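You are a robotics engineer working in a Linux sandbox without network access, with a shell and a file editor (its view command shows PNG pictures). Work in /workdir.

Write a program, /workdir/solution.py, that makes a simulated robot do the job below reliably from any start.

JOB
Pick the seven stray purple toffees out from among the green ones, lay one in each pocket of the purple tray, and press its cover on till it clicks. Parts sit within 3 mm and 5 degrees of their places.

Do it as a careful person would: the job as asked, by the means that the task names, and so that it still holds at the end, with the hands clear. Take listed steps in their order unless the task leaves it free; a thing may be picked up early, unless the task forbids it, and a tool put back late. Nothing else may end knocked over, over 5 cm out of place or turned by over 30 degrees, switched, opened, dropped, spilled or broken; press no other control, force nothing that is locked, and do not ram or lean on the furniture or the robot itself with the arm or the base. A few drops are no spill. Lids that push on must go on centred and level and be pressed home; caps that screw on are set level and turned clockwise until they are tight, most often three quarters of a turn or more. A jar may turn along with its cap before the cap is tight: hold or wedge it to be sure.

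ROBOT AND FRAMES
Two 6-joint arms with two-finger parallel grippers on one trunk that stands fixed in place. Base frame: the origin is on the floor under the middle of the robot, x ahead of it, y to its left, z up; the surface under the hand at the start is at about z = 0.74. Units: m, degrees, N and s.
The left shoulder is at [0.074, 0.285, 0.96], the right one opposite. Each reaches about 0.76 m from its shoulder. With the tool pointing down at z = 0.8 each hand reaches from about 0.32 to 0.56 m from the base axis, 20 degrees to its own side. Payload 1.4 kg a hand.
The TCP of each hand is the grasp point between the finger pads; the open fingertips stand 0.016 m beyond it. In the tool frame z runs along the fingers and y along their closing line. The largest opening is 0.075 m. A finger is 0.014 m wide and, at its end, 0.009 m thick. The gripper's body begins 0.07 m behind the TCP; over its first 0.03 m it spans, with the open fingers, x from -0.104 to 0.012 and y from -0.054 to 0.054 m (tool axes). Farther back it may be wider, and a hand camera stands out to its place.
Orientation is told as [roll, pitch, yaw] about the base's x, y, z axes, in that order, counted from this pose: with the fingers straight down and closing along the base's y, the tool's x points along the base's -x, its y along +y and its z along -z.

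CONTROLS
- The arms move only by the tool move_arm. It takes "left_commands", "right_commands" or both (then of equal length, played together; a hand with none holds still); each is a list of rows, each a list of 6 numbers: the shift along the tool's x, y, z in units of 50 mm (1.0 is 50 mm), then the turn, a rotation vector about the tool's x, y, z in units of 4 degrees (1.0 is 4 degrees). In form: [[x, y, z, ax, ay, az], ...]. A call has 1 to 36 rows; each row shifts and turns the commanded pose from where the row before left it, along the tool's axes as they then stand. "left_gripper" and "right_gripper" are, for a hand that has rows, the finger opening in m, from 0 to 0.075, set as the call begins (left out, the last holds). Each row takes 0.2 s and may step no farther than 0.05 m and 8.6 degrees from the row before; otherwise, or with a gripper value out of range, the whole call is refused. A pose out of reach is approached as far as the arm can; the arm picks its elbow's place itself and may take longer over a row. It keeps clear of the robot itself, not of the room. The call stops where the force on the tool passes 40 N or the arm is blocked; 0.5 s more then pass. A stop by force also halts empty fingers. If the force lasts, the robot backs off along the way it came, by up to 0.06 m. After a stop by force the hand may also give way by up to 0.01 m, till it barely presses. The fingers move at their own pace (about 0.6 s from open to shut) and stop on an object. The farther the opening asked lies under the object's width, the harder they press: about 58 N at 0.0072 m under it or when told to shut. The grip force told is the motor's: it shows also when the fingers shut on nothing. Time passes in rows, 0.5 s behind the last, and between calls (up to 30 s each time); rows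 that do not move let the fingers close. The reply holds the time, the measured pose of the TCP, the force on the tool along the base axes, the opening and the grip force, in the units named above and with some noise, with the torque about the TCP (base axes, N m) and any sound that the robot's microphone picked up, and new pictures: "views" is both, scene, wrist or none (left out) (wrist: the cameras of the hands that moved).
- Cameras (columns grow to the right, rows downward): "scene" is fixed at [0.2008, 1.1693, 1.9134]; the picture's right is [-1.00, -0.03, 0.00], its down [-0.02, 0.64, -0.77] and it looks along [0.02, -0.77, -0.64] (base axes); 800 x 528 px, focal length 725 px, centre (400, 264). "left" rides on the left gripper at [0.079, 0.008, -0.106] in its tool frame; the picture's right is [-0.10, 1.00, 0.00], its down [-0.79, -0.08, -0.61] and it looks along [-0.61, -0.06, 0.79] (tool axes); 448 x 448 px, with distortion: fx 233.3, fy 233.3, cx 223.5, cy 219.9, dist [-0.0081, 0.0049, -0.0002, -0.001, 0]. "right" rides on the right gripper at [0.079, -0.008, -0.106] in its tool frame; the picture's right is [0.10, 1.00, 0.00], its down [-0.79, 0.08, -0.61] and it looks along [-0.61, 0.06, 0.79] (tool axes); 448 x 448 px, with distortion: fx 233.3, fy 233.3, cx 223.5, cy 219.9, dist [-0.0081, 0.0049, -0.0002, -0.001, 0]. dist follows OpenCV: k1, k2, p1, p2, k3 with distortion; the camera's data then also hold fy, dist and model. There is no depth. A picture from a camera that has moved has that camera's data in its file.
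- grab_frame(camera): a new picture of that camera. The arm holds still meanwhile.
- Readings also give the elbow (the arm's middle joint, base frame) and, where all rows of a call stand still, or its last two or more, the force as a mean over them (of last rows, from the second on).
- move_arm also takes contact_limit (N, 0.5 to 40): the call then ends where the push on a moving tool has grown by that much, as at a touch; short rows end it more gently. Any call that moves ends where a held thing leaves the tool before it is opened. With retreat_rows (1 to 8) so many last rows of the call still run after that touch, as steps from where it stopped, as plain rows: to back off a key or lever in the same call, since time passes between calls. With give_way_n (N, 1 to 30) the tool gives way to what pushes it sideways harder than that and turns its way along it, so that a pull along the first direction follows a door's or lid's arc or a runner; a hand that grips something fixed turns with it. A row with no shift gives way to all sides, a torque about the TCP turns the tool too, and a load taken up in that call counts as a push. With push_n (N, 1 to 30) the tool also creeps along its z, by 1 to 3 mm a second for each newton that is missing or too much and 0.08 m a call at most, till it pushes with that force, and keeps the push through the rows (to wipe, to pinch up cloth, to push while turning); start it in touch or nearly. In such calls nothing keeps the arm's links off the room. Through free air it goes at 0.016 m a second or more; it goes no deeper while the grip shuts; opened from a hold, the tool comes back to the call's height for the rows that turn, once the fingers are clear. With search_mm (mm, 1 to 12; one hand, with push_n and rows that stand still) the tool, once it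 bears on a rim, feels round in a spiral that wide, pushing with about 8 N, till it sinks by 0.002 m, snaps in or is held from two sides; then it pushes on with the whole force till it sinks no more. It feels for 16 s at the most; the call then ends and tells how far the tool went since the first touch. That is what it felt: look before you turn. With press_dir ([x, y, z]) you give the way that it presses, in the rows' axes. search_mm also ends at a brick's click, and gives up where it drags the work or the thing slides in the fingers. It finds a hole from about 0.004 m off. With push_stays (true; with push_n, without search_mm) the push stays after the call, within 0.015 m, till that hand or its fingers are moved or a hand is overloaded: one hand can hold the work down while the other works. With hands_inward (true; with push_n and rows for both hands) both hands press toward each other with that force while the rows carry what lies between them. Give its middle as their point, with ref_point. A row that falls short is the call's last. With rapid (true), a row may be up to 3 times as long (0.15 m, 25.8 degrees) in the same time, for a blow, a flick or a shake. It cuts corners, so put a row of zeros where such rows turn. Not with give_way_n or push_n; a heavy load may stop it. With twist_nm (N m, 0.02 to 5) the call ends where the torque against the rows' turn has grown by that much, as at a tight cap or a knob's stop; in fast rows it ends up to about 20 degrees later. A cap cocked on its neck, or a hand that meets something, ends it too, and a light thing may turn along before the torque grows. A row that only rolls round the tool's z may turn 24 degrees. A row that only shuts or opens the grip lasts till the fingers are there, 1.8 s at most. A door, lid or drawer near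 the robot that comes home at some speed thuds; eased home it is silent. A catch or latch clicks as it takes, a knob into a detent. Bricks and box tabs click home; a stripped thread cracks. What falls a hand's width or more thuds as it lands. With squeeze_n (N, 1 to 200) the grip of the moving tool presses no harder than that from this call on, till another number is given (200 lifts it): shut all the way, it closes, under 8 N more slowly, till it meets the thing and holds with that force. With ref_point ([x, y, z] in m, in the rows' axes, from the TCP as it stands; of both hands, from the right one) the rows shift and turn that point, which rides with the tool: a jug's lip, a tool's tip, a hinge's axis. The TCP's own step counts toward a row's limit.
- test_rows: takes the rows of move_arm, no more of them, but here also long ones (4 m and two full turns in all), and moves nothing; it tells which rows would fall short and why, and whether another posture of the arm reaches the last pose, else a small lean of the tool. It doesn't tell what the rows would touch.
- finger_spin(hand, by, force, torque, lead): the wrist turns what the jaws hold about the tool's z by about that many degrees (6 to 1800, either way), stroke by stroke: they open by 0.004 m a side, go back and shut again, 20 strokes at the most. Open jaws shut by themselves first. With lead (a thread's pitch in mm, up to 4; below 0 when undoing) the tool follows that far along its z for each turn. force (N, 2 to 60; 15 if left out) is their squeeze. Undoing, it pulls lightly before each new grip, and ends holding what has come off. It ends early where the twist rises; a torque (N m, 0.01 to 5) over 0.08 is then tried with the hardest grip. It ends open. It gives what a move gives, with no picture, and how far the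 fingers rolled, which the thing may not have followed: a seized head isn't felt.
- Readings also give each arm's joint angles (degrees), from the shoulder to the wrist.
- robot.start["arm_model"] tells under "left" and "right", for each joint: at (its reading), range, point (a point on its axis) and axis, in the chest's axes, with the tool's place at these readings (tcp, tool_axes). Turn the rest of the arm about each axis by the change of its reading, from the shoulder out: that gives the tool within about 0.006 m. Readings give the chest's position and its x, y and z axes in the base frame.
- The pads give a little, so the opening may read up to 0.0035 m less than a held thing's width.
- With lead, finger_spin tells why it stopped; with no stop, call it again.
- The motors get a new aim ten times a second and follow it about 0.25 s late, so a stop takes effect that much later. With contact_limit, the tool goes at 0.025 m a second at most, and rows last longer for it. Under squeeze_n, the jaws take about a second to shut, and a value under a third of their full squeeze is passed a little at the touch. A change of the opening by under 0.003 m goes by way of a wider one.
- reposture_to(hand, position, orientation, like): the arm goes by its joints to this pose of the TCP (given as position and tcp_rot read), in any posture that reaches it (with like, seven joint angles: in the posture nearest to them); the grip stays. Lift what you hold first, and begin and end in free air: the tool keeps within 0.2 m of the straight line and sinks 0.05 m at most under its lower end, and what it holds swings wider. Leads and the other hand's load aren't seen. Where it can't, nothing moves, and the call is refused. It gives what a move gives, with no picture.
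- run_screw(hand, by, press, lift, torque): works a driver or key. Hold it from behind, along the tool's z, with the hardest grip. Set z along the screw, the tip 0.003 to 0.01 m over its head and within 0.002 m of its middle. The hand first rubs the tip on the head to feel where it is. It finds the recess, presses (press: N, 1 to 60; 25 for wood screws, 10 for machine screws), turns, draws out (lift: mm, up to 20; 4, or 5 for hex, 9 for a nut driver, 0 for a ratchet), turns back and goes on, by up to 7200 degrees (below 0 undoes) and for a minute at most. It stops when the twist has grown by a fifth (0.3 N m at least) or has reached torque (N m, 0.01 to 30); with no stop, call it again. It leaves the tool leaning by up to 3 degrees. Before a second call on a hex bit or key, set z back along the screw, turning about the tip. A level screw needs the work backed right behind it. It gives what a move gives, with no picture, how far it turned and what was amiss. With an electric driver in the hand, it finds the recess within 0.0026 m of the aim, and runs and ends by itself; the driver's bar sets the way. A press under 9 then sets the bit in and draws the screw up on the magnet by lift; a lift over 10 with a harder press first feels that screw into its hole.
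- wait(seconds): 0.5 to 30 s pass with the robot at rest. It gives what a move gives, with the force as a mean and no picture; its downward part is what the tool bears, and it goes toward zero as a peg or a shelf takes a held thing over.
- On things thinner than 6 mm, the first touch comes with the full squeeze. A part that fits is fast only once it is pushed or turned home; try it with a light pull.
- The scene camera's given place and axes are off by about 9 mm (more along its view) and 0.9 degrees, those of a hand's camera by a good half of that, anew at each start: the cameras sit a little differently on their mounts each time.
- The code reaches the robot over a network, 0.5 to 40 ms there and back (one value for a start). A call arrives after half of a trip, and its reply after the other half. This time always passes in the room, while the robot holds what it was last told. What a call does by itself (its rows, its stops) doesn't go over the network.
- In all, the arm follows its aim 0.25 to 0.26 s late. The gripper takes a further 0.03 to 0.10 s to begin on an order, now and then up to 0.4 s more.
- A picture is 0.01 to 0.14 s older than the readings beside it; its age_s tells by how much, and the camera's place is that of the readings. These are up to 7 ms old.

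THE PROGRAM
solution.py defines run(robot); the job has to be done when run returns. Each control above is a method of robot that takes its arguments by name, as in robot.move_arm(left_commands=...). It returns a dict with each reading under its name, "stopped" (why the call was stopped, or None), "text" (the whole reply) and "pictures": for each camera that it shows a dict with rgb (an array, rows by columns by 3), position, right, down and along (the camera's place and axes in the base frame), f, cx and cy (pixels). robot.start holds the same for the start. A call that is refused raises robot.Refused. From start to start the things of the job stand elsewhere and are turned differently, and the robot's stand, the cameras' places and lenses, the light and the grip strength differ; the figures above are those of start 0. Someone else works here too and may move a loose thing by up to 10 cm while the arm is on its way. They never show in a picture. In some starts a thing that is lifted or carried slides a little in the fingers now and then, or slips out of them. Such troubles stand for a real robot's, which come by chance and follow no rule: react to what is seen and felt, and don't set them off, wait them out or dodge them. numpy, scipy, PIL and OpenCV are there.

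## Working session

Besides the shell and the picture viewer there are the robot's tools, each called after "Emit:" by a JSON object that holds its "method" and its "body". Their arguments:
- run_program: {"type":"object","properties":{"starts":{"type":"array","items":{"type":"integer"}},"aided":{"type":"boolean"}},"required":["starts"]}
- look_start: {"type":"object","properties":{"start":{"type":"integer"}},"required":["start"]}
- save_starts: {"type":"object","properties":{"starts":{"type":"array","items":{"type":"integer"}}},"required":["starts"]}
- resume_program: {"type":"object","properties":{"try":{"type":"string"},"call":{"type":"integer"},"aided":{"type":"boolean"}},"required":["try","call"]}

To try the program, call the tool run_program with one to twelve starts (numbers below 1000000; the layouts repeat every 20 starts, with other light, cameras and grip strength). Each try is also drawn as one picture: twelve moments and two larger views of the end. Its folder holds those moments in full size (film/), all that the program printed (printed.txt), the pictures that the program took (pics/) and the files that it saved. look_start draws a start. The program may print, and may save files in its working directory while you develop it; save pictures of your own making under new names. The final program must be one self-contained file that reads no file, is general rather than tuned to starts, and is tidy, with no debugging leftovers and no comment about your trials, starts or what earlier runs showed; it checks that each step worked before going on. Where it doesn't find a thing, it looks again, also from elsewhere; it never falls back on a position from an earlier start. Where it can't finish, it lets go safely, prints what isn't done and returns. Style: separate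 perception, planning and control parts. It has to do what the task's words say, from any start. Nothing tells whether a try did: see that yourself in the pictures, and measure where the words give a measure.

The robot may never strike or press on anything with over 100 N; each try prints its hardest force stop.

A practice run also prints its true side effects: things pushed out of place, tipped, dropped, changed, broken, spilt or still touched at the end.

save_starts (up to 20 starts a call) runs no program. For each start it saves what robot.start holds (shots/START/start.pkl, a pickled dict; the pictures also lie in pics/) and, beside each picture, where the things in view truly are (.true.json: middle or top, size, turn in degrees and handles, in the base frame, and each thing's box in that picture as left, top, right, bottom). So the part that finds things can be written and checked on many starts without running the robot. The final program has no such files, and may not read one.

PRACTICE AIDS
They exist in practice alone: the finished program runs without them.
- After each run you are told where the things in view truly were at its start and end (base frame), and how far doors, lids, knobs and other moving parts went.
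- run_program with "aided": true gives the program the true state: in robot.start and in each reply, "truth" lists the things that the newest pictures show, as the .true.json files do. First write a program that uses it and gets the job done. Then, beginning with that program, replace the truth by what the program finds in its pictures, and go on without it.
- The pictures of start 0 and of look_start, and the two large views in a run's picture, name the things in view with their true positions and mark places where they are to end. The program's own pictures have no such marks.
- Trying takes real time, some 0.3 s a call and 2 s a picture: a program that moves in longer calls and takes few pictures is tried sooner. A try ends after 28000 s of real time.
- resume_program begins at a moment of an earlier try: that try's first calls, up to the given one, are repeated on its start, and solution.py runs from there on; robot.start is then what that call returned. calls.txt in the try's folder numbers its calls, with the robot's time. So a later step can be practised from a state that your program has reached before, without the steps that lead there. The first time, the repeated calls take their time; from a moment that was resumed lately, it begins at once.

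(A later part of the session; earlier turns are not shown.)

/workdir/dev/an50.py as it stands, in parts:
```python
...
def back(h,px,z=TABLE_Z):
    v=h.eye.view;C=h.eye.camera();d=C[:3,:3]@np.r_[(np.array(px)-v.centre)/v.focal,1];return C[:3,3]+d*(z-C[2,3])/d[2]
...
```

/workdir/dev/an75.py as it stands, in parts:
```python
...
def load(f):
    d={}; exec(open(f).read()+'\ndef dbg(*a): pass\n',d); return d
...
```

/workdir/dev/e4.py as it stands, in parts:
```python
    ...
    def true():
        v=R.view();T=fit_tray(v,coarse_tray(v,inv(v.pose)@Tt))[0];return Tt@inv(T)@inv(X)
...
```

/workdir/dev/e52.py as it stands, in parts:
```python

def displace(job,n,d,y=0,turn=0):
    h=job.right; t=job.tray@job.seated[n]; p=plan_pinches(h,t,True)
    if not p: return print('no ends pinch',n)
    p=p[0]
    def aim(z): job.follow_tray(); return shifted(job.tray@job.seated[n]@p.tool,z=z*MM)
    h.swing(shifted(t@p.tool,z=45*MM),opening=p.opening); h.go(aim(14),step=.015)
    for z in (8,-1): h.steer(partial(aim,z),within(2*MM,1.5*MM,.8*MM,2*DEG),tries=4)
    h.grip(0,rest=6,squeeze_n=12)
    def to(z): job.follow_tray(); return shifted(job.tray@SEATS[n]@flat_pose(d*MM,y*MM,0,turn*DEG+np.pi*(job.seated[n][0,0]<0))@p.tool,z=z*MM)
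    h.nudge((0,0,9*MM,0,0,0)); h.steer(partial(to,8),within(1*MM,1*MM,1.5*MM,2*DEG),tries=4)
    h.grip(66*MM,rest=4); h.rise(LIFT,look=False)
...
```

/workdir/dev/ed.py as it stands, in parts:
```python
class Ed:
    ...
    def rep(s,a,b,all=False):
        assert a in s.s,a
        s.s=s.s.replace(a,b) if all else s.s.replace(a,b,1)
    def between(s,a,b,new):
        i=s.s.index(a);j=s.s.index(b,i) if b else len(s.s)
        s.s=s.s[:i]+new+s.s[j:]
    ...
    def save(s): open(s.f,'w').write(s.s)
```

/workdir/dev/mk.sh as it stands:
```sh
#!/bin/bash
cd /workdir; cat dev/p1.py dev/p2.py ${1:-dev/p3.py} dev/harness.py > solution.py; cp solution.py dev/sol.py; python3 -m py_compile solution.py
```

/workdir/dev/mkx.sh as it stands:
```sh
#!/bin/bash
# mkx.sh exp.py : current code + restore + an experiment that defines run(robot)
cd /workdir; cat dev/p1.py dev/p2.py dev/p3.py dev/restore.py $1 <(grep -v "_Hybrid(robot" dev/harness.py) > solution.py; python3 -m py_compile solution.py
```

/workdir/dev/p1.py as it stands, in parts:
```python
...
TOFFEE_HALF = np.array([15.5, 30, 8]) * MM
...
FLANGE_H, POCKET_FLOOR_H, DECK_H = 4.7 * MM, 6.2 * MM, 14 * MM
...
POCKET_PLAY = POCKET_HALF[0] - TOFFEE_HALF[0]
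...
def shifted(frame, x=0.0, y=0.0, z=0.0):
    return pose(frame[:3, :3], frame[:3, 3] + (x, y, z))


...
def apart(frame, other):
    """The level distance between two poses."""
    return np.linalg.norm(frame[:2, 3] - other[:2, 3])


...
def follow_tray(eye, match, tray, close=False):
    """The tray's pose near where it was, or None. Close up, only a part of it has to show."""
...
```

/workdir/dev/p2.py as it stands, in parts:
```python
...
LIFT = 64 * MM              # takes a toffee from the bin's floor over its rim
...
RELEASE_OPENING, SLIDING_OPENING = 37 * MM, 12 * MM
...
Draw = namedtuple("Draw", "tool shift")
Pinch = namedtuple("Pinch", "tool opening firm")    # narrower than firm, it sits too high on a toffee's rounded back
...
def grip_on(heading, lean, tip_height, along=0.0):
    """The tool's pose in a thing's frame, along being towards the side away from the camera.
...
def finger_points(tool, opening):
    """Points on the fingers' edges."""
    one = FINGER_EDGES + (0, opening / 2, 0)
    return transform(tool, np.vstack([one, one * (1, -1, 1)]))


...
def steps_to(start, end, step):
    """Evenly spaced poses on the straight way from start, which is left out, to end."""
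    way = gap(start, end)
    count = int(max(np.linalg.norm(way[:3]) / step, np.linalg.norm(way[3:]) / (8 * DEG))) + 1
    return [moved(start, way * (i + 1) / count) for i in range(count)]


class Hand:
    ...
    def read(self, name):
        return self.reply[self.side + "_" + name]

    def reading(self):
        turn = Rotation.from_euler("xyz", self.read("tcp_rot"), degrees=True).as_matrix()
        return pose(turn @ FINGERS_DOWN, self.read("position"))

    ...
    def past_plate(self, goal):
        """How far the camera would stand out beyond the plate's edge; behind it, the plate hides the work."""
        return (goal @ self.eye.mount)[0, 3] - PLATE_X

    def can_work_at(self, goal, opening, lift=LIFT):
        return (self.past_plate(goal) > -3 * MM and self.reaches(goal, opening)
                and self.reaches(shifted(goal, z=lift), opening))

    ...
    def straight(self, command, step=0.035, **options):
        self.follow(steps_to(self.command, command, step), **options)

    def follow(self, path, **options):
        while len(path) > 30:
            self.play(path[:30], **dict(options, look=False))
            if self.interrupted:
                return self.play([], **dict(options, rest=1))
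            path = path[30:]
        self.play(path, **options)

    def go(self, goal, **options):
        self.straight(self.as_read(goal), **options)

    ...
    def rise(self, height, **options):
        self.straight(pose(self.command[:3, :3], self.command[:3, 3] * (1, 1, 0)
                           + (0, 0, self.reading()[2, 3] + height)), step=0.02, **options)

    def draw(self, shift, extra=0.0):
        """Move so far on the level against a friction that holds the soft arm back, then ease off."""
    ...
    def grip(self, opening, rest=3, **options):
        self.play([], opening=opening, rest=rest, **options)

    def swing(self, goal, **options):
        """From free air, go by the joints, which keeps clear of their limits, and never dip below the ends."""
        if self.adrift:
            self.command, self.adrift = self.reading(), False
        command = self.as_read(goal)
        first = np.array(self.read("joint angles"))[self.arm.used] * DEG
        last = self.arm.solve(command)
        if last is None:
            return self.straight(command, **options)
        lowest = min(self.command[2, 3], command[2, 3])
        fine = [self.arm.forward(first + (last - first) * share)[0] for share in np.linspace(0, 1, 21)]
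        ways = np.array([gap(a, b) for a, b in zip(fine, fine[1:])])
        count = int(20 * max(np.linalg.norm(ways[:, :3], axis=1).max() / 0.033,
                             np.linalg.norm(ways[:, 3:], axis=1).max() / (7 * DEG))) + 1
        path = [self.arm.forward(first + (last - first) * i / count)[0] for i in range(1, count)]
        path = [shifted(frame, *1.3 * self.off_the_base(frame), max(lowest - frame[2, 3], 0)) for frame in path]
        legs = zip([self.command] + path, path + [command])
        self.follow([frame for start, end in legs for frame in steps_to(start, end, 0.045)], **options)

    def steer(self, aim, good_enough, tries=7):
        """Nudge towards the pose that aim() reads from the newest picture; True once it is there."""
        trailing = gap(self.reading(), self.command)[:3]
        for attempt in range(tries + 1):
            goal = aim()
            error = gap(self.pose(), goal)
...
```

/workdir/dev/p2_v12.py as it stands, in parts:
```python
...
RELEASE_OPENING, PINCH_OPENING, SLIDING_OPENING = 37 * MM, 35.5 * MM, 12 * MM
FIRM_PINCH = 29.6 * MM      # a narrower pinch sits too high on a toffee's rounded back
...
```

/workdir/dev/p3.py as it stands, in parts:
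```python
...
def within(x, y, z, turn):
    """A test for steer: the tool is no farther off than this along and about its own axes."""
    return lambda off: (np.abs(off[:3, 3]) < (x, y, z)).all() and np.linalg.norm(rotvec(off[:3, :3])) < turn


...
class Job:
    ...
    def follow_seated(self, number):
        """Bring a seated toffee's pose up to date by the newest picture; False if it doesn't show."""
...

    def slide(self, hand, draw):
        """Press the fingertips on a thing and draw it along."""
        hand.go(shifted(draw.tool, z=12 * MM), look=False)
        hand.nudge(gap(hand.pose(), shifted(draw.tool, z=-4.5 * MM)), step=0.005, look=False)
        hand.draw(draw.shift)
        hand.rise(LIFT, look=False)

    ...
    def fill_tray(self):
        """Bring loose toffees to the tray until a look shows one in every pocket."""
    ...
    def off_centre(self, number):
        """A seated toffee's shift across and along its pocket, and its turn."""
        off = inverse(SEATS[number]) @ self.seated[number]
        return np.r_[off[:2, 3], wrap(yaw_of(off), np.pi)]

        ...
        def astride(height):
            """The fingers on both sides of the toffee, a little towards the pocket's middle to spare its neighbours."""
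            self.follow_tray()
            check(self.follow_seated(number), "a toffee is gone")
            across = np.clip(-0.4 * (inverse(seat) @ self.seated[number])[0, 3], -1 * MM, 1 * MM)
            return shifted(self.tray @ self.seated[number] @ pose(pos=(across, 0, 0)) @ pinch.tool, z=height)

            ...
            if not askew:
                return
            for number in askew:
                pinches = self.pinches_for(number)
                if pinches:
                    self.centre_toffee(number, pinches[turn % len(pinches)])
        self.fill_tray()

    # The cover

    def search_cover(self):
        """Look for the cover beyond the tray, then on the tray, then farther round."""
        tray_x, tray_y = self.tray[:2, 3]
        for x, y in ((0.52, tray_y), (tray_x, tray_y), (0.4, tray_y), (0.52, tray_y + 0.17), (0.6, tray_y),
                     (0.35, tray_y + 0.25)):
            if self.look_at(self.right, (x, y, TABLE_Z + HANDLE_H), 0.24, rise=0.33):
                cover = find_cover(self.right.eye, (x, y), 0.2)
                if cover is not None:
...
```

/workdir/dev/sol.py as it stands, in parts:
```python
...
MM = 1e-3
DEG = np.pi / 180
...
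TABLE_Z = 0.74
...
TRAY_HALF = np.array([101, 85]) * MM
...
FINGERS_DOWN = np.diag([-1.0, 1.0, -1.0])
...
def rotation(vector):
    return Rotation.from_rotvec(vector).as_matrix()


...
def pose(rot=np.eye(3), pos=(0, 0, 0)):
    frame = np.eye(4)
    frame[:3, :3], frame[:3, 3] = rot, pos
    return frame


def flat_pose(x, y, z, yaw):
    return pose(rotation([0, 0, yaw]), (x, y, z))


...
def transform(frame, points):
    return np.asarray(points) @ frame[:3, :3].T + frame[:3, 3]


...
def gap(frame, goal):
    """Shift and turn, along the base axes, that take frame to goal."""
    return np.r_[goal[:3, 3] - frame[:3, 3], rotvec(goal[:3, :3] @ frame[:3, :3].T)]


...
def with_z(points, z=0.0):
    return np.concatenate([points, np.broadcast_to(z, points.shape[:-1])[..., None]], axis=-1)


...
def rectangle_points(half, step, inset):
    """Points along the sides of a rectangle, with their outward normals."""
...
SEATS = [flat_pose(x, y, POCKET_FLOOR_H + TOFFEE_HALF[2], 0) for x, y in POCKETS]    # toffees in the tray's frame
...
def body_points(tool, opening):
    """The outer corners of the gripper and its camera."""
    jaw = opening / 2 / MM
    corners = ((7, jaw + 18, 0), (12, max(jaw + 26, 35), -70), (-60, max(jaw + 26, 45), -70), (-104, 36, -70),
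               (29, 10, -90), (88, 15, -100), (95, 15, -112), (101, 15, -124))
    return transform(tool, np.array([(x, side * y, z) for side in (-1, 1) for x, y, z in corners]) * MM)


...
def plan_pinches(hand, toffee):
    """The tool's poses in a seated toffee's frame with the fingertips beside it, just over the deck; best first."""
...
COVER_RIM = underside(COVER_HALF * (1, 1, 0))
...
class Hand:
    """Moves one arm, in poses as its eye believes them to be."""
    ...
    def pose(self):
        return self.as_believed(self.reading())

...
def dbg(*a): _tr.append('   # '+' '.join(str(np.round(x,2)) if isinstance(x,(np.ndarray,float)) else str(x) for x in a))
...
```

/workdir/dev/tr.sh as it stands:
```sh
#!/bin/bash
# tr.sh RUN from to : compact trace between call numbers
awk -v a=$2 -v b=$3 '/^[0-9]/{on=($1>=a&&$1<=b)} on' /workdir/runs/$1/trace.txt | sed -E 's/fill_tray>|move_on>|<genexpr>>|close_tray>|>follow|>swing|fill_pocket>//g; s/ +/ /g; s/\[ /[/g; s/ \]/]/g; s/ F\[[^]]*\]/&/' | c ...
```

```bash
cd /workdir; cat > dev/an79.py <<'E'
import json,glob,pickle,sys
sys.path.insert(0,'/workdir/dev')
import numpy as np
from sol import *
np.set_printoptions(suppress=True,linewidth=200,precision=0)
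class R: pass
for s in range(20):
    f=glob.glob(f'/workdir/shots/{s}/**/*scene*.true.json',recursive=True)[0]
    th=json.load(open(f))['things']
    t=[t for t in th if t['name']=='tasting tray'][0]
    c=[t for t in th if 'cover' in t['name']][0]
    r=R(); r.start=pickle.load(open(f'/workdir/shots/{s}/start.pkl','rb'))
    h=Hand(r,'right')
    tray=flat_pose(*t['centre'][:2],TABLE_Z,t['yaw']*DEG)
    rim=transform(tray,with_z(rectangle_points(TRAY_HALF,5*MM,0)[0]))
    cov=flat_pose(*c['centre'][:2],TABLE_Z,c['yaw']*DEG)
    out=[]
    for n in range(7):
        toffee=tray@SEATS[n]
        row=[]
        for way in (False,True):
            ps=plan_pinches(h,toffee,way)
            row.append(min([body_points(toffee@p.tool,p.opening)[:,1].min() for p in ps[:3]]) if ps else np.nan)
        out.append(row)
    out=np.array(out)
    print(s,np.array(t['centre'][:2])/MM,t['yaw'],'rim',round(rim[:,1].min()/MM),'cov',round(transform(cov,COVER_RIM)[:,1].min()/MM),'sides',out[:,0]/MM,'ends',out[:,1]/MM)
E
dev/mk.sh; python3 dev/an79.py
```

```text
0 [ 266. -291.] -78.0 rim -407 cov -380 sides [-275. -319. -364. -407. -286. -329. -372.] ends [  nan -414. -441. -485. -362. -405. -448.]
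1 [ 253. -243.] -88.0 rim -347 cov -373 sides [-221. -265. -310. -354. -242. -286. -330.] ends [  nan   nan   nan   nan -315. -359. -403.]
2 [ 268. -294.] -89.0 rim -396 cov -425 sides [-272. -316. -360. -405. -293. -337. -382.] ends [  nan   nan -434. -478. -366. -410. -454.]
3 [ 241. -348.] -88.0 rim -452 cov -488 sides [-326. -370. -415. -459. -347. -391. -435.] ends [  nan   nan   nan   nan -420. -464. -508.]
4 [ 242. -272.] -97.0 rim -383 cov -422 sides [-257. -301. -345. -389. -286. -330. -374.] ends [  nan   nan   nan   nan -352. -396. -440.]
5 [ 242. -296.] -79.0 rim -411 cov -383 sides [-277. -321. -365. -410. -291. -334. -378.] ends [  nan   nan   nan   nan -367. -410. -454.]
6 [ 239. -283.] -95.0 rim -391 cov -429 sides [-266. -311. -355. -399. -293. -337. -381.] ends [  nan   nan   nan   nan -361. -405. -449.]
7 [ 335. -530.] -64.0 rim -658 cov -512 sides [-544. -607. -647. -686. -555. -595. -635.] ends [-607. -646. -686. -726. -595. -634. -674.]
8 [ 250. -301.] -80.0 rim -415 cov -407 sides [-282. -326. -371. -415. -296. -340. -383.] ends [  nan   nan   nan   nan -372. -416. -459.]
9 [ 238. -232.] -94.0 rim -339 cov -410 sides [-214. -259. -303. -347. -240. -284. -329.] ends [  nan   nan   nan   nan -309. -353. -397.]
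10 [ 230. -278.] -94.0 rim -385 cov -374 sides [-261. -305. -349. -393. -286. -330. -375.] ends [  nan   nan   nan   nan -355. -399. -443.]
11 [ 277. -496.] -90.0 rim -597 cov -679 sides [-475. -519. -563. -607. -497. -541. -585.] ends [-546. -590. -634. -679. -568. -612. -657.]
12 [ 283. -283.] -97.0 rim -394 cov -353 sides [-266. -310. -355. -398. -297. -341. -385.] ends [-333. -376. -420. -452. -363. -407. -451.]
13 [ 246. -289.] -77.0 rim -407 cov -409 sides [-270. -315. -360. -404. -283. -326. -369.] ends [  nan   nan   nan -499. -359. -402. -445.]
14 [ 267. -292.] -79.0 rim -407 cov -422 sides [-275. -320. -364. -408. -287. -330. -374.] ends [  nan -414. -442. -485. -363. -406. -450.]
15 [ 287. -291.] -88.0 rim -395 cov -375 sides [-270. -314. -358. -403. -290. -334. -378.] ends [-343. -388. -432. -476. -363. -407. -451.]
16 [ 240. -270.] -88.0 rim -374 cov -417 sides [-248. -292. -336. -381. -269. -313. -357.] ends [  nan   nan   nan   nan -342. -386. -430.]
17 [ 236. -256.] -91.0 rim -358 cov -426 sides [-236. -280. -324. -368. -259. -303. -347.] ends [  nan   nan   nan   nan -329. -374. -418.]
18 [ 261. -305.] -97.0 rim -416 cov -358 sides [-289. -333. -377. -422. -319. -363. -407.] ends [-337.   nan   nan   nan -385. -429. -473.]
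19 [ 256. -275.] -104.0 rim -394 cov -391 sides [-266. -310. -353. -397. -304. -347. -390.] ends [-304. -294.   nan   nan -362. -405. -448.]
```

```bash
cd /workdir; dev/tr.sh 044_start127 836 880 330 | grep -v "level\|print\|OFFSET" | head -70
```

```text
837 1569.1 persist>centre_toffees>centre_toffee r [0.3374, -0.5903, 0.8419] [-2.9, 6.9, -62.2] F[-2.4, 10.0, 0.9] w0.0685 g0.1 
839 1572.0 persist>centre_toffees>centre_toffee>go r [0.3418, -0.5933, 0.8362] [-2.1, 5.6, -62.4] F[-1.3, 8.4, 5.4] w0.0685 g0.0 
 # steer [-10.83 -27.56 -59.43 -1.45 -1.54 -4.57]
840 1574.3 persist>centre_toffees>centre_toffee>steer>nudge r [0.3433, -0.5941, 0.8331] [-1.8, 5.3, -62.6] F[-6.5, 15.6, 6.8] w0.0685 g0.1 stopped in row 5 (right hand): the arm was blocked (forearm on something outside); the commanded pose is now the measured one 
841 1575.0 persist>centre_toffees>centre_toffee>steer>nudge r [0.336, -0.5839, 0.8362] [-2.7, 7.9, -62.5] F[-1.0, 1.6, 0.0] w0.0685 g0.1 
842 1575.8 persist>centre_toffees>centre_toffee>steer>nudge r [0.336, -0.584, 0.8361] [-2.7, 7.9, -62.5] F[-1.2, 2.5, -0.4] w0.0685 g0.0 
 # steer [-4.12 -34. -57.02 -3.24 -3.03 -2.7]
 # steer [-4.11 -33.98 -65. -3.24 -3.02 -2.71]
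844 1580.5 persist>centre_toffees>centre_toffee>steer>nudge r [0.3488, -0.5963, 0.8101] [-1.3, 3.9, -61.6] F[-4.7, 9.9, 5.4] w0.0685 g0.0 
 # steer [-18.64 -24.2 -41.22 -0.23 -0.22 -8.27]
846 1586.3 persist>centre_toffees>centre_toffee>grip r [0.3522, -0.5986, 0.8047] [-1.1, 2.9, -61.4] F[-2.9, 9.0, 5.1] w0.0503 g0.1 
 # PINCH 0.0 50.3
848 1588.6 persist>centre_toffees>centre_toffee>grip r [0.3526, -0.5992, 0.804] [-1.0, 2.7, -61.3] F[-2.4, 8.9, 5.6] w0.0685 g0.1 
 # steer [-22.58 -21.29 -36.1 0.74 0.46 -8.53]
849 1590.8 persist>centre_toffees>centre_toffee>steer>nudge r [0.3458, -0.5902, 0.8061] [-2.4, 5.3, -64.0] F[0.9, 0.2, 0.8] w0.0685 g0.1 stopped in row 6 (right hand): the arm was blocked (forearm on something outside); the commanded pose is now the measured one 
850 1591.5 persist>centre_toffees>centre_toffee>steer>nudge r [0.3473, -0.5905, 0.8057] [-2.2, 5.0, -64.0] F[-1.4, 2.0, 0.0] w0.0685 g0.2 
851 1592.3 persist>centre_toffees>centre_toffee>steer>nudge r [0.3474, -0.5905, 0.8057] [-2.2, 5.0, -64.0] F[-1.2, 2.5, 0.3] w0.0685 g0.0 
 # steer [-15.89 -27.56 -35.9 -1.02 -1.56 -10.16]
853 1596.5 persist>centre_toffees>centre_toffee>grip r [0.3478, -0.5906, 0.8054] [-2.1, 4.9, -63.8] F[-1.2, 1.2, 1.1] w0.0502 g0.1 
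 # PINCH -1.5 50.2
855 1598.8 persist>centre_toffees>centre_toffee>grip r [0.3478, -0.5905, 0.8054] [-2.1, 4.9, -63.8] F[-2.7, 2.6, 0.1] w0.0679 g0.0 
 # steer [-16.52 -27.67 -37.19 -1. -1.44 -9.61]
857 1602.1 persist>centre_toffees>centre_toffee>steer>nudge r [0.3546, -0.5937, 0.7993] [-0.8, 3.7, -68.5] F[-1.2, 9.9, 5.2] w0.0679 g0.0 
 # steer [-25.09 -28.28 -32.89 -0.15 -0.27 -2.86]
859 1607.9 persist>centre_toffees>centre_toffee>grip r [0.3539, -0.5927, 0.8001] [-0.9, 4.2, -68.5] F[-2.2, 9.8, 3.4] w0.0505 g0.1 
 # PINCH -3.0 50.5
861 1610.2 persist>centre_toffees>centre_toffee>grip r [0.3539, -0.5928, 0.8002] [-1.0, 4.1, -68.5] F[-1.2, 9.7, 3.7] w0.0683 g0.1 
862 1612.5 persist>centre_toffees>centre_toffee>rise r [0.3318, -0.5727, 0.8388] [-4.0, 11.9, -69.5] F[4.9, 1.8, -4.0] w0.0683 g0.1 
 # CENTRE 5 0.07 -5.0 [0.87 0. 15.36]
865 1615.0 persist>centre_toffees>centre_toffee r [0.3796, -0.603, 0.8377] [3.3, -7.3, -70.6] F[0.7, -1.4, 0.7] w0.0683 g0.1 
866 1615.7 persist>centre_toffees>centre_toffee r [0.3796, -0.603, 0.8377] [3.3, -7.3, -70.6] F[1.4, -2.2, -0.5] w0.0683 g0.1 
868 1618.8 persist>centre_toffees>centre_toffee>go r [0.3879, -0.5996, 0.8106] [4.0, -7.4, -72.8] F[0.4, 0.2, 0.2] w0.0683 g0.1 
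 # steer [-12.31 68.53 -29.84 8.92 7.61 8.82]
870 1624.6 persist>centre_toffees>centre_toffee>steer>nudge r [0.385, -0.5385, 0.7709] [-0.4, 3.0, -64.6] F[0.8, -2.3, 0.9] w0.0682 g0.2 
 # steer [-11.71 12.67 8.38 0.81 0.52 -7.51]
 # steer [-11.7 12.67 0.37 0.81 0.52 -7.51]
872 1628.0 persist>centre_toffees>centre_toffee>steer>nudge r [0.3852, -0.5379, 0.772] [1.8, 0.4, -70.6] F[2.5, -2.7, 3.4] w0.0681 g0.0 
 # steer [-14.62 16.58 -0.95 3.08 3.25 -6.22]
874 1632.1 persist>centre_toffees>centre_toffee>grip r [0.3766, -0.5276, 0.7696] [0.9, 3.1, -71.5] F[-1.2, -1.4, 3.1] w0.0502 g0.1 
 # PINCH 0.0 50.2
876 1634.3 persist>centre_toffees>centre_toffee>grip r [0.381, -0.5257, 0.7716] [2.1, 3.5, -71.3] F[-0.4, -0.9, 2.9] w0.068 g0.0 
 # steer [-14.66 18.88 -2.36 0.03 2.76 -12.82]
878 1636.8 persist>centre_toffees>centre_toffee>steer>nudge r [0.3774, -0.5202, 0.7653] [3.7, 2.3, -82.8] F[3.1, -3.6, 3.1] w0.0682 g1.5 
879 1637.5 persist>centre_toffees>centre_toffee>steer>nudge r [0.3774, -0.5203, 0.7653] [3.7, 2.3, -82.9] F[3.2, -2.8, 3.7] w0.0682 g1.5 
880 1640.2 persist>recover>rise r [0.3477, -0.4898, 0.8337] [-0.3, 6.8, -84.4] F[-0.6, -0.1, -1.5] w0.068 g0.0 
```

```bash
cd /workdir; cat > dev/an80.py <<'E'
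import glob,pickle,sys
sys.path.insert(0,'/workdir/dev')
import numpy as np
from sol import *
np.set_printoptions(suppress=True,linewidth=200,precision=1)
def rd(r,s): return pose(Rotation.from_euler('xyz',r[s+'_tcp_rot'],degrees=True).as_matrix()@FINGERS_DOWN,r[s+'_position'])
allv=[]
for d in sorted(glob.glob('/workdir/runs/035_*'))+sorted(glob.glob('/workdir/runs/034_*'))[:6]:
    try: L=pickle.load(open(d+'/log.pkl','rb'))
    except Exception as e: print(d,e); continue
    cmd={s:rd(L[0][2],s) for s in('left','right')}; ok=dict(left=True,right=True); vals=[]; flags=[]
    for i,(n,k,r,who) in enumerate(L[1:],1):
        s='left' if 'left_commands' in k else 'right'
        for row in k[s+'_commands']:
            cmd[s]=cmd[s]@pose(rotation(np.array(row[3:])*4*DEG),np.array(row[:3])*.05)
        if r['stopped'] or any('out of reach' in a for a in r): ok[s]=False; flags.append((i,s,str(r['stopped'])[:30]))
        nxt=L[i+1] if i+1<len(L) else None
        last=nxt is None or nxt[3]!=who
        if ok[s] and who.endswith('swing') and last:
            g=gap(cmd[s],rd(r,s)); vals.append((np.linalg.norm(g[:3])/MM,np.linalg.norm(g[3:])/DEG,g[2]/MM))
    v=np.array(vals); allv+=vals
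    print(d[-12:],len(v),'max',v.max(0),'min z',v[:,2].min().round(1),flags[:4])
    del L
v=np.array(allv); print(np.percentile(v,[50,90,99,100],axis=0))
E
timeout 550 python3 dev/an80.py
```

```text
035_start121 2 max [ 2.8  0.6 -0.8] min z -2.4 []
035_start122 87 max [5.3 1.2 5.1] min z -4.4 []
035_start125 66 max [5.4 1.1 4.3] min z -4.8 []
035_start127 60 max [7.1 1.  2.7] min z -4.3 []
035_start128 61 max [5.  0.8 4.9] min z -4.0 []
035_start130 48 max [3.6 0.9 3.3] min z -3.2 []
035_start131 50 max [6.9 1.  5.7] min z -6.3 []
035_start133 68 max [5.3 0.9 4.8] min z -3.5 []
035_start134 50 max [6.3 1.  3.4] min z -3.2 [(656, 'right', 'stopped in row 1 (right hand):')]
035_start135 44 max [4.5 1.  4. ] min z -3.8 [(474, 'right', 'stopped in row 6 (right hand):'), (599, 'right', 'stopped in row 10 (right hand)')]
035_start136 77 max [5.6 0.9 4.1] min z -4.5 []
035_start137 75 max [4.7 0.8 4.3] min z -3.5 [(711, 'right', 'stopped in row 6 (right hand):')]
034_start101 78 max [6.  1.  5.3] min z -4.5 []
034_start102 64 max [6.3 1.2 5.3] min z -4.5 []
034_start104 62 max [4.7 0.9 4. ] min z -3.9 []
034_start106 62 max [6.6 0.9 3.9] min z -5.9 []
034_start108 59 max [6.4 1.2 4. ] min z -6.2 [(613, 'right', 'stopped in row 6 (right hand):')]
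034_start109 77 max [5.5 1.1 3.9] min z -3.8 []
[[2.4 0.5 0.2]
 [4.3 0.7 2.4]
 [6.5 1.  4.3]
 [7.1 1.2 5.7]]
```

```bash
cd /workdir/dev; for i in 1 2 3; do cp p$i.py p${i}_v13.py; done; cat ed.py; diff p2_v12.py p2.py; diff p3_v12.py p3.py
```

```text
class Ed:
    def __init__(s,f): s.f='/workdir/dev/'+f; s.s=open(s.f).read()
    def rep(s,a,b,all=False):
        assert a in s.s,a
        s.s=s.s.replace(a,b) if all else s.s.replace(a,b,1)
    def between(s,a,b,new):
        i=s.s.index(a);j=s.s.index(b,i) if b else len(s.s)
        s.s=s.s[:i]+new+s.s[j:]
    def before(s,a,new): s.rep(a,new+a)
    def save(s): open(s.f,'w').write(s.s)
10,11c10
< RELEASE_OPENING, PINCH_OPENING, SLIDING_OPENING = 37 * MM, 35.5 * MM, 12 * MM
< FIRM_PINCH = 29.6 * MM      # a narrower pinch sits too high on a toffee's rounded back
---
> RELEASE_OPENING, SLIDING_OPENING = 37 * MM, 12 * MM
18a18
> Pinch = namedtuple("Pinch", "tool opening firm")    # narrower than firm, it sits too high on a toffee's rounded back
294,295c294,295
< def plan_pinches(hand, toffee):
<     """The tool's poses in a seated toffee's frame with the fingertips beside it, just over the deck; best first."""
---
> def plan_pinches(hand, toffee, by_the_ends):
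>     """Pinches on a seated toffee, in its frame, with the fingertips just over the deck; best first."""
296a297
>     headings, opening, firm = ((0, 180), 68 * MM, 55 * MM) if by_the_ends else ((90, -90), 35.5 * MM, 29.6 * MM)
299,301c300,302
<              for (lean, along), heading in product(choices, (90, -90))]
<     return [tool for tool in tools
<             if hand.can_work_at(toffee @ tool, PINCH_OPENING, 30 * MM) and hand.past_plate(toffee @ tool) > 3 * MM]
---
>              for (lean, along), heading in product(choices, headings)]
>     return [Pinch(tool, opening, firm) for tool in tools
>             if hand.can_work_at(toffee @ tool, opening, 30 * MM) and hand.past_plate(toffee @ tool) > 3 * MM]
140c140,141
<         toffee = follow_seated_toffee(self.right.eye, self.wrapper, self.tray @ self.seated.get(number, SEATS[number]))
---
>         seat, last_seen = self.tray @ SEATS[number], self.tray @ self.seated.get(number, SEATS[number])
>         toffee = follow_seated_toffee(self.right.eye, self.wrapper, seat, last_seen)
544,548d544
<         def toffee():
<             self.follow_tray()
<             check(self.follow_seated(number), "a toffee is gone")
<             return self.tray @ self.seated[number]
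< 
551c547,548
<             there = toffee()
---
>             self.follow_tray()
>             check(self.follow_seated(number), "a toffee is gone")
553c550
<             return shifted(there @ pose(pos=(across, 0, 0)) @ pinch, z=height)
---
>             return shifted(self.tray @ self.seated[number] @ pose(pos=(across, 0, 0)) @ pinch.tool, z=height)
556,557c553,558
<             hold = inverse(toffee()) @ hand.pose()
<             hold[2, 3] = pinch[2, 3] + height
---
>             """A toffee that rode up the wall stays tilted in the fingers, and may not show."""
>             nonlocal hold
>             self.follow_tray()
>             if self.follow_seated(number) or hold is None:
>                 hold = inverse(self.tray @ self.seated[number]) @ hand.pose()
>                 hold[2, 3] = pinch.tool[2, 3] + height
560,561c561,562
<         dbg('CENTRE', number, np.arcsin(-pinch[2, 0]) / DEG, pinch[:3, 3] / MM)
<         hand.swing(shifted(self.tray @ self.seated[number] @ pinch, z=45 * MM), opening=PINCH_OPENING)
---
>         dbg('CENTRE', number, pinch.opening, np.arcsin(-pinch.tool[2, 0]) / DEG, pinch.tool[:3, 3] / MM)
>         hand.swing(shifted(self.tray @ self.seated[number] @ pinch.tool, z=45 * MM), opening=pinch.opening)
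566,567c567,568
<             hand.grip(25 * MM, rest=6, squeeze_n=3)
<             firm = hand.read("width") > FIRM_PINCH
---
>             hand.grip(pinch.firm - 4.6 * MM, rest=6, squeeze_n=3)
>             firm, hold = hand.read("width") > pinch.firm, None
571c572
<             hand.grip(PINCH_OPENING, rest=4)
---
>             hand.grip(pinch.opening, rest=4)
574c575
<         toffee()
---
>         astride(0)
576a578,583
>     def pinches_for(self, number):
>         """The pinches to try by turns. There is no room beside a toffee that rides up the wall, only at its ends."""
>         sides, ends = (plan_pinches(self.right, self.tray @ self.seated[number], way) for way in (False, True))
>         rides = abs(self.off_centre(number)[0]) > POCKET_PLAY + 1.5 * MM
>         return ends[:2] if rides and ends else sides[:3] + ends[:1]
> 
585c592
<                 pinches = plan_pinches(self.right, self.tray @ self.seated[number])[:3]
---
>                 pinches = self.pinches_for(number)
```

```bash
cd /workdir/dev; cp p2_v12.py p2.py; python3 - <<'E'
from ed import Ed
e=Ed('p2.py')
e.rep('''        self.follow([frame for start, end in legs for frame in steps_to(start, end, 0.045)], **options)
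''','''        self.follow([frame for start, end in legs for frame in steps_to(start, end, 0.045)], **options)
        off = gap(self.command, self.reading())
        if np.linalg.norm(off[:3]) > 15 * MM or np.linalg.norm(off[3:]) > 3 * DEG:
            dbg('ASTRAY', off / ([MM] * 3 + [DEG] * 3))
            self.command = self.reading()
            self.straight(command, **options)
''')
e.save()
e=Ed('p3.py')
e.between('''        dbg('CENTRE', number''','''    # The cover
''','''        dbg('CENTRE', number, np.arcsin(-pinch[2, 0]) / DEG, pinch[:3, 3] / MM)
        hand.swing(shifted(self.tray @ self.seated[number] @ pinch, z=45 * MM), opening=PINCH_OPENING)
        hand.go(astride(14 * MM), step=0.015)
        hand.steer(partial(astride, 8 * MM), within(3 * MM, 1 * MM, 2 * MM, 2 * DEG), tries=5)
        for height in np.array([0, -1.5, -3]) * MM:
            if apart(hand.pose(), astride(height)) > 6 * MM:
                break
            hand.steer(partial(astride, height), within(3 * MM, 1.5 * MM, 0.8 * MM, 2 * DEG), tries=5)
            hand.grip(25 * MM, rest=6, squeeze_n=3)
            firm, hold = hand.read("width") > FIRM_PINCH, None
            dbg('PINCH', height / MM, hand.read("width") / MM)
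            if firm:
                hand.steer(partial(centred, height), within(0.7 * MM, 0.9 * MM, 3 * MM, 2 * DEG), tries=6)
            hand.grip(PINCH_OPENING, rest=4)
            if firm:
                break
        astride(0)
        hand.rise(LIFT, look=False)

    def slide_back(self, number, pinch):
        """Draw a toffee that rides up its pocket's wall back down. The fingers have room only on its back."""
        hand, press = self.right, shifted(pinch, z=TOFFEE_HALF[2] - finger_points(pinch, 0)[:, 2].min())
        dbg('SLIDE BACK', number, np.arcsin(-pinch[2, 0]) / DEG, pinch[:3, 3] / MM)
        hand.swing(shifted(self.tray @ self.seated[number] @ press, z=40 * MM), opening=SLIDING_OPENING)
        self.follow_tray()
        self.follow_seated(number)
        toffee, seat = self.tray @ self.seated[number], self.tray @ SEATS[number]
        self.slide(hand, Draw(toffee @ press, seat[:2, 3] - toffee[:2, 3]), 2 * MM)

    def centre_toffees(self):
        """Centre the toffees round by round, each time with another pinch and a little less strictly."""
        for turn, shift in enumerate(np.array([1.8, 2, 2.2, 2.4, 2.5, 2.6, 2.6, 2.6]) * MM):
            self.fill_tray()
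            askew = self.askew(shift, 3.5 * DEG)
            if not askew:
                return
            riding = [number for number in askew if abs(self.off_centre(number)[0]) > POCKET_PLAY + 1.5 * MM]
            for number in riding or askew:
                pinches = plan_pinches(self.right, self.tray @ self.seated[number])[:3]
                if pinches:
                    (self.slide_back if riding else self.centre_toffee)(number, pinches[turn % len(pinches)])
        self.fill_tray()

''')
e.rep("@ pinch.tool, z=height)","@ pinch, z=height)")
e.rep("hold[2, 3] = pinch.tool[2, 3] + height","hold[2, 3] = pinch[2, 3] + height")
e.rep('''    def slide(self, hand, draw):''','''    def slide(self, hand, draw, extra=0.0):''')
e.rep('''        hand.draw(draw.shift)
''','''        hand.draw(draw.shift, extra)
''')
e.save()
e=Ed('e52.py')
e.rep('''def displace(job''','''Pinch=namedtuple('Pinch','tool opening')
def ends_pinches(hand,toffee):
    over_deck = DECK_H - POCKET_FLOOR_H - TOFFEE_HALF[2] + 1 * MM
    tools=[grip_on(h*DEG,l*DEG,over_deck,a*MM) for (l,a),h in product(((-5,0),(-10,0),(0,0),(-15,-2)),(0,180))]
    return [Pinch(t,68*MM) for t in tools if hand.can_work_at(toffee@t,68*MM,30*MM) and hand.past_plate(toffee@t)>3*MM]
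def displace(job''')
e.rep("p=plan_pinches(h,t,True)","p=ends_pinches(h,t)")
e.save()
E
grep -n "def apart" -A4 p1.py; cd ..; cat tmp/opt.txt; echo "'035_start127_274',[[(2,-16),(4,15)],[(1,19),(6,-16,3,10)]]" > tmp/opt.txt; dev/mkx.sh dev/e52.py; cat dev/restore.py
```

```text
106:def apart(frame, other):
107-    """The level distance between two poses."""
108-    return np.linalg.norm(frame[:2, 3] - other[:2, 3])
109-
110-
'035_start127_274',[[(2,-16),(4,15)],[(1,19),(6,-16,3,10)],[(5,22,0,0),(3,-7,-8,0)]]

def restore(robot,name):
    import pickle
    d=pickle.load(open(f'/workdir/tmp/snap_{name}.pkl','rb')); robot.start=d['start']
    job=Job(robot)
    for k in 'tray empty seated tray_drawn bin_drawn loose tried failed'.split(): setattr(job,k,d[k])
    job.wrapper.sum=d['sum']; job.bins={getattr(job,s):b for s,b in d['bins'].items()}; job.active=getattr(job,d['active'])
    for s in ('left','right'):
        h,e=getattr(job,s),d[s]; h.command,h.reply=e['command'],e['reply']; h.load=e['load'] and Load(**e['load'])
        vars(h.eye).update(e['eye']); h.eye.view=View(e['pic'])
    return job
```

```bash
cd /workdir/dev; python3 - <<'E'
from ed import Ed
e=Ed('p3.py')
e.rep('''        for height in np.array([0, -1.5, -3]) * MM:
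            if apart(hand.pose(), astride(height)) > 6 * MM:
                break
''','''        arrived = apart(hand.pose(), self.tray @ self.seated[number] @ pinch) < 6 * MM
        for height in (0, -1.5 * MM, -3 * MM) if arrived else ():
''')
e.save()
E
cd ..; dev/mkx.sh dev/e52.py
```

```text
(no output)
```

Emit:
{"method": "resume_program", "body": {"try": "035_start127", "call": 274}}

```text
start 127: the program ran to its end; ended at 885 s after 351 calls; force stops 0; side effects: none; picture: runs/045_start127/film.png
truly, at the start (base frame, m): tasting tray middle [0.335, -0.53, 0.747], turned -64.0 degrees; purple toffee middle [0.24, -0.134, 0.752], turned 172.0 degrees; purple toffee middle [0.235, -0.281, 0.752], turned 168.0 degrees; purple toffee middle [0.334, -0.094, 0.752], turned -11.0 degrees; purple toffee middle [0.319, -0.193, 0.752], turned 134.0 degrees; purple toffee middle [0.322, -0.331, 0.752], turned -83.0 degrees; purple toffee middle [0.401, -0.139, 0.752], turned 9.0 degrees; purple toffee middle [0.417, -0.252, 0.752], turned -177.0 degrees; tray cover middle [0.602, -0.401, 0.765], turned -100.0 degrees; stand post middle [0.343, 0.055, 0.795], turned -90.0 degrees; green toffee middle [0.408, -0.349, 0.752], turned -94.0 degrees; green toffee middle [0.413, -0.309, 0.752], turned 98.0 degrees; green toffee middle [0.326, -0.278, 0.752], turned -87.0 degrees; green toffee middle [0.242, -0.344, 0.752], turned 99.0 degrees; green toffee middle [0.255, -0.079, 0.752], turned -89.0 degrees; stand post middle [0.343, 0.125, 0.795], turned -90.0 degrees
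truly, at the end (base frame, m): tasting tray middle [0.336, -0.527, 0.747], turned -62.0 degrees; purple toffee middle [0.294, -0.524, 0.754], turned 118.0 degrees; purple toffee middle [0.273, -0.485, 0.754], turned 118.0 degrees; purple toffee middle [0.347, -0.47, 0.754], turned -62.0 degrees; purple toffee middle [0.336, -0.601, 0.754], turned 118.0 degrees; purple toffee middle [0.316, -0.564, 0.754], turned -62.0 degrees; purple toffee middle [0.39, -0.549, 0.754], turned 119.0 degrees; purple toffee middle [0.367, -0.509, 0.754], turned 118.0 degrees; tray cover middle [0.602, -0.401, 0.765], turned -100.0 degrees; orange lollipop middle [0.271, 0.5, 0.788], turned 137.0 degrees; brown lollipop middle [0.334, 0.497, 0.788], turned -129.0 degrees; green toffee middle [0.408, -0.349, 0.752], turned -94.0 degrees; green toffee middle [0.242, -0.344, 0.752], turned 99.0 degrees; green lollipop middle [0.401, 0.496, 0.788], turned -35.0 degrees; stand shelf middle [0.243, 0.315, 0.749], turned -90.0 degrees; green toffee middle [0.413, -0.309, 0.752], turned 98.0 degrees
first {0: [-1.2, 1.3, -0.8], 1: [-4.0, -1.5, 0.8], 2: [-1.5, -0.3, 2.2], 3: [-0.3, 0.7, 0.8], 4: [-0.2, 0.7, 0.0], 5: [-1.8, 0.2, 1.5], 6: [-1.5, 0.3, 2.2]} []
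True
centred {0: [-1.5, 1.5, 0.8], 1: [-1.5, -1.0, 1.5], 2: [0.5, 0.7, 3.0], 3: [-0.5, 0.7, 0.7], 4: [-0.2, 0.8, 0.7], 5: [-1.7, 0.3, 1.5], 6: [-1.2, 0.3, 1.5]} []
displaced [(2, -16), (4, 15)] call 147 {0: [-1.7, 1.5, 0.7], 1: [-1.8, -0.7, 0.8], 2: [-0.3, 1.5, 0.8], 3: [-0.5, 0.8, 1.5], 4: [8.0, 0.5, -1.5], 5: [-1.8, 0.2, 1.5], 6: [-1.8, 0.2, 1.5]} []
True
centred call 223 {0: [-0.0, 0.0, -0.0], 1: [-1.2, -0.7, 0.0], 2: [1.8, 1.3, 0.0], 3: [-0.5, 0.5, 0.7], 4: [-1.0, 0.7, 1.5], 5: [-1.5, 0.2, 1.5], 6: [-1.3, 0.3, 1.5]} []
displaced [(1, 19), (6, -16, 3, 10)] call 291 {0: [-0.2, 0.0, 0.7], 1: [5.0, 1.5, -0.7], 2: [0.8, 0.5, 0.7], 3: [-0.8, 0.5, 0.7], 4: [-1.0, 0.8, 0.7], 5: [-1.5, -0.0, 1.5], 6: [0.7, 1.0, 3.7]} []
True
centred call 351 {0: [-0.2, 0.0, 0.8], 1: [-0.7, 0.3, 2.2], 2: [1.0, 0.3, 0.8], 3: [-0.5, 0.5, 0.8], 4: [-1.0, 0.7, 0.8], 5: [-1.5, -0.0, 1.5], 6: [0.7, 0.7, 1.5]} []
```

```bash
cd /workdir; grep -n -A22 "SLIDE BACK" runs/045_start127/trace.txt | grep -v "level\|print" | cut -c1-190 | sed -E 's/persist>centre_toffees>//' ; grep -n "CENTRE\|PINCH\|ASTRAY" runs/045_start127/trace.txt; grep level runs/045_start127/trace.txt | awk 'NR%12==0' | cut -c1-70
```

```text
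59:   # SLIDE BACK 1 -5.0 [ 0.    0.87 15.36]
60-10 401.9 slide_back>swing r [0.2906, -0.5245, 0.8171] [-0.7, 7.1, 25.6] F[-0.5, -0.6, -0.6] w0.0118 g0.1  
63-   # OFFSET 1 [-4.25 -0.25 -3.  ]
64-11 405.3 slide_back>slide>go r [0.2946, -0.5274, 0.7937] [-2.7, 6.0, 21.4] F[0.1, 0.3, 1.9] w0.0118 g0.2  
65-13 407.4 slide_back>slide>nudge r [0.2924, -0.5274, 0.7852] [-2.4, 6.0, 21.1] F[2.2, -0.3, 9.3] w0.0119 g0.0  
66-   # draw [ 2.91 -5.54  0.    0.    0.    0.  ] [0. 0. 0.]
67-15 409.0 slide_back>slide>draw>nudge r [0.2922, -0.5286, 0.7855] [-2.2, 6.2, 21.1] F[-0.4, 3.3, 4.8] w0.0121 g1.2  
68-   # draw [ 4.21 -2.14  3.4  -0.15 -0.16  0.52] [ 4.21 -2.14  3.4 ]
69-18 411.1 slide_back>slide>draw>nudge r [0.2902, -0.5301, 0.7795] [-1.7, 6.7, 20.9] F[-1.3, 0.9, 2.4] w0.012 g0.1  
70-   # draw [ 5.01 -2.94  6.   -0.49 -0.94  0.29] [ 7.53 -4.22  8.04]
71-20 412.8 slide_back>slide>draw>nudge r [0.2918, -0.5322, 0.7798] [-1.8, 6.5, 21.2] F[-2.4, 1.9, 0.2] w0.012 g0.0  
72-   # draw [ 3.41 -0.64  5.6  -0.38 -0.68 -0.03] [ 8.94 -3.69 11.24]
73-22 414.6 slide_back>slide>draw r [0.2921, -0.5334, 0.7792] [-2.4, 6.3, 21.0] F[-0.2, 0.6, 6.0] w0.0121 g0.2  
74-24 416.6 slide_back>slide>rise r [0.2842, -0.5307, 0.8399] [-1.1, 7.1, 21.0] F[-3.6, 3.1, -0.9] w0.012 g0.1  
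75-27 420.5 inspect_tray>look_at>swing r [0.365, -0.561, 0.856] [-2.2, 8.3, -40.8] F[-2.1, 1.2, -0.2] w0.0052 g0.1  
78-   # OFFSET 1 [ 1.25 -2.    1.5 ]
80-   # OFFSET 2 [-1.5  -0.25  1.5 ]
--
389:   # SLIDE BACK 4 -5.0 [ 0.    0.87 15.36]
390-155 593.1 slide_back>swing r [0.3547, -0.4845, 0.8159] [-1.1, 7.0, 22.8] F[0.2, 0.2, -0.8] w0.0119 g0.1  
393-   # OFFSET 4 [7.5  0.75 0.75]
394-156 596.2 slide_back>slide>go r [0.3537, -0.4844, 0.7933] [-1.6, 5.9, 24.9] F[0.2, 0.1, 2.2] w0.0119 g0.1  
395-158 598.3 slide_back>slide>nudge r [0.3527, -0.4863, 0.7844] [-2.1, 6.0, 24.9] F[1.9, -0.6, 4.1] w0.0119 g0.2  
396-   # draw [-4.79  8.25  0.    0.    0.    0.  ] [0. 0. 0.]
397-161 600.6 slide_back>slide>draw>nudge r [0.35, -0.4807, 0.7787] [-2.3, 5.8, 25.2] F[4.2, -3.9, 2.2] w0.0118 g0.1  
398-   # draw [-0.49  2.55  5.8   0.04 -0.09 -0.4 ] [-0.49  2.55  5.8 ]
399-163 602.4 slide_back>slide>draw r [0.3496, -0.4812, 0.7783] [-2.4, 6.1, 25.3] F[-4.3, 0.3, 6.2] w0.0119 g0.0  
400-165 604.4 slide_back>slide>rise r [0.3444, -0.4789, 0.8383] [-1.5, 6.7, 25.4] F[0.3, -1.1, -1.0] w0.0119 g0.1  
401-168 608.4 inspect_tray>look_at>swing r [0.3634, -0.5589, 0.8554] [-1.9, 9.1, -40.3] F[-1.7, 1.4, -0.2] w0.0031 g0.1  
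404-   # OFFSET 1 [-1.5  -1.    0.75]
406-   # OFFSET 2 [-0.    1.5   0.75]
408-   # OFFSET 3 [-0.5   0.5   0.75]
410-   # OFFSET 4 [-1.    0.75  0.75]
--
737:   # SLIDE BACK 1 -5.0 [ 0.    0.87 15.36]
738-297 803.2 slide_back>swing r [0.2977, -0.5302, 0.8172] [-0.4, 7.0, 25.8] F[0.4, -1.8, -0.3] w0.012 g0.0  
739-298 803.9 slide_back>swing r [0.2977, -0.5301, 0.8172] [-0.4, 7.0, 25.8] F[0.7, -0.9, 0.2] w0.012 g0.0  
742-   # OFFSET 1 [4.75 2.75 3.75]
743-299 807.4 slide_back>slide>go r [0.2991, -0.5329, 0.7927] [-1.7, 6.1, 29.3] F[0.6, -0.4, 1.3] w0.012 g0.1  
744-302 810.1 slide_back>slide>nudge r [0.2997, -0.5369, 0.7818] [-3.1, 7.1, 29.6] F[0.0, -1.6, 1.5] w0.012 g0.0  
745-   # draw [-6.22  4.17  0.    0.    0.    0.  ] [0. 0. 0.]
746-304 811.8 slide_back>slide>draw>nudge r [0.2973, -0.5351, 0.78] [-4.0, 6.7, 29.6] F[2.6, -0.8, 4.3] w0.0119 g0.2  
747-   # draw [-3.62  2.27  1.8   0.58  0.79 -0.11] [-3.62  2.27  1.8 ]
748-306 813.3 slide_back>slide>draw>nudge r [0.2957, -0.5332, 0.7801] [-3.7, 6.8, 29.6] F[-0.2, -0.3, 3.2] w0.0119 g0.0  
749-   # draw [-1.72  1.47  1.5   0.46  0.6   0.02] [-3.89  2.84  2.58]
750-309 815.6 slide_back>slide>draw r [0.2961, -0.5352, 0.7798] [-4.0, 6.7, 29.5] F[-0.8, 1.0, 4.8] w0.012 g0.5  
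751-311 817.6 slide_back>slide>rise r [0.2893, -0.5306, 0.8411] [-2.5, 7.5, 29.6] F[-0.1, -0.2, -1.8] w0.012 g0.0  
752-314 821.8 inspect_tray>look_at>swing r [0.3637, -0.5601, 0.857] [-2.1, 8.5, -40.3] F[0.2, -0.7, 0.0] w0.0039 g0.1  
755-   # OFFSET 1 [-0.75  0.25  1.5 ]
757-   # OFFSET 2 [0.75 0.5  1.5 ]
759-   # OFFSET 3 [-0.75  0.5   0.  ]
107:   # CENTRE 1 -5.0 [ 0.   -0.87 15.36]
142:   # PINCH 0.0 29.6
174:   # PINCH -1.5 30.6
429:   # CENTRE 0 -10.0 [ 0.    1.74 15.8 ]
455:   # PINCH 0.0 30.4
504:   # CENTRE 1 -10.0 [ 0.    1.74 15.8 ]
530:   # PINCH 0.0 30.4
781:   # CENTRE 6 -5.0 [ 0.   -0.87 15.36]
843:   # PINCH 0.0 30.8
   # level match_tray 1 [ 333.19 -543.1   740.  ] -66.02 112 370 [ 0.9
   # level match_tray 1 [ 334.14 -542.29  740.  ] -65.8 113 370 [ 1.09
   # level match_tray 1 [ 335.84 -536.48  740.  ] -65.72 110 370 [ 1.5
   # level match_tray 1 [ 332.05 -535.54  740.  ] -66.04 92 370 [ 1.01
   # level match_tray 1 [ 334.5  -532.59  740.  ] -65.86 140 370 [ 1.8
   # level match_tray 1 [ 334.21 -532.82  740.  ] -65.3 129 370 [ 2.5 
   # level match_tray 1 [ 332.46 -536.07  740.  ] -65.57 107 370 [ 1.6
   # level match_tray 1 [ 333.59 -537.16  740.  ] -65.69 95 370 [ 1.52
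   # level match_tray 1 [ 335.43 -533.98  740.  ] -65.82 97 370 [ 1.29
   # level match_tray 1 [ 336.5  -535.29  740.  ] -64.46 85 370 [ 0.72
   # level match_tray 1 [ 336.07 -528.73  740.  ] -63.83 140 370 [ 1.8
```

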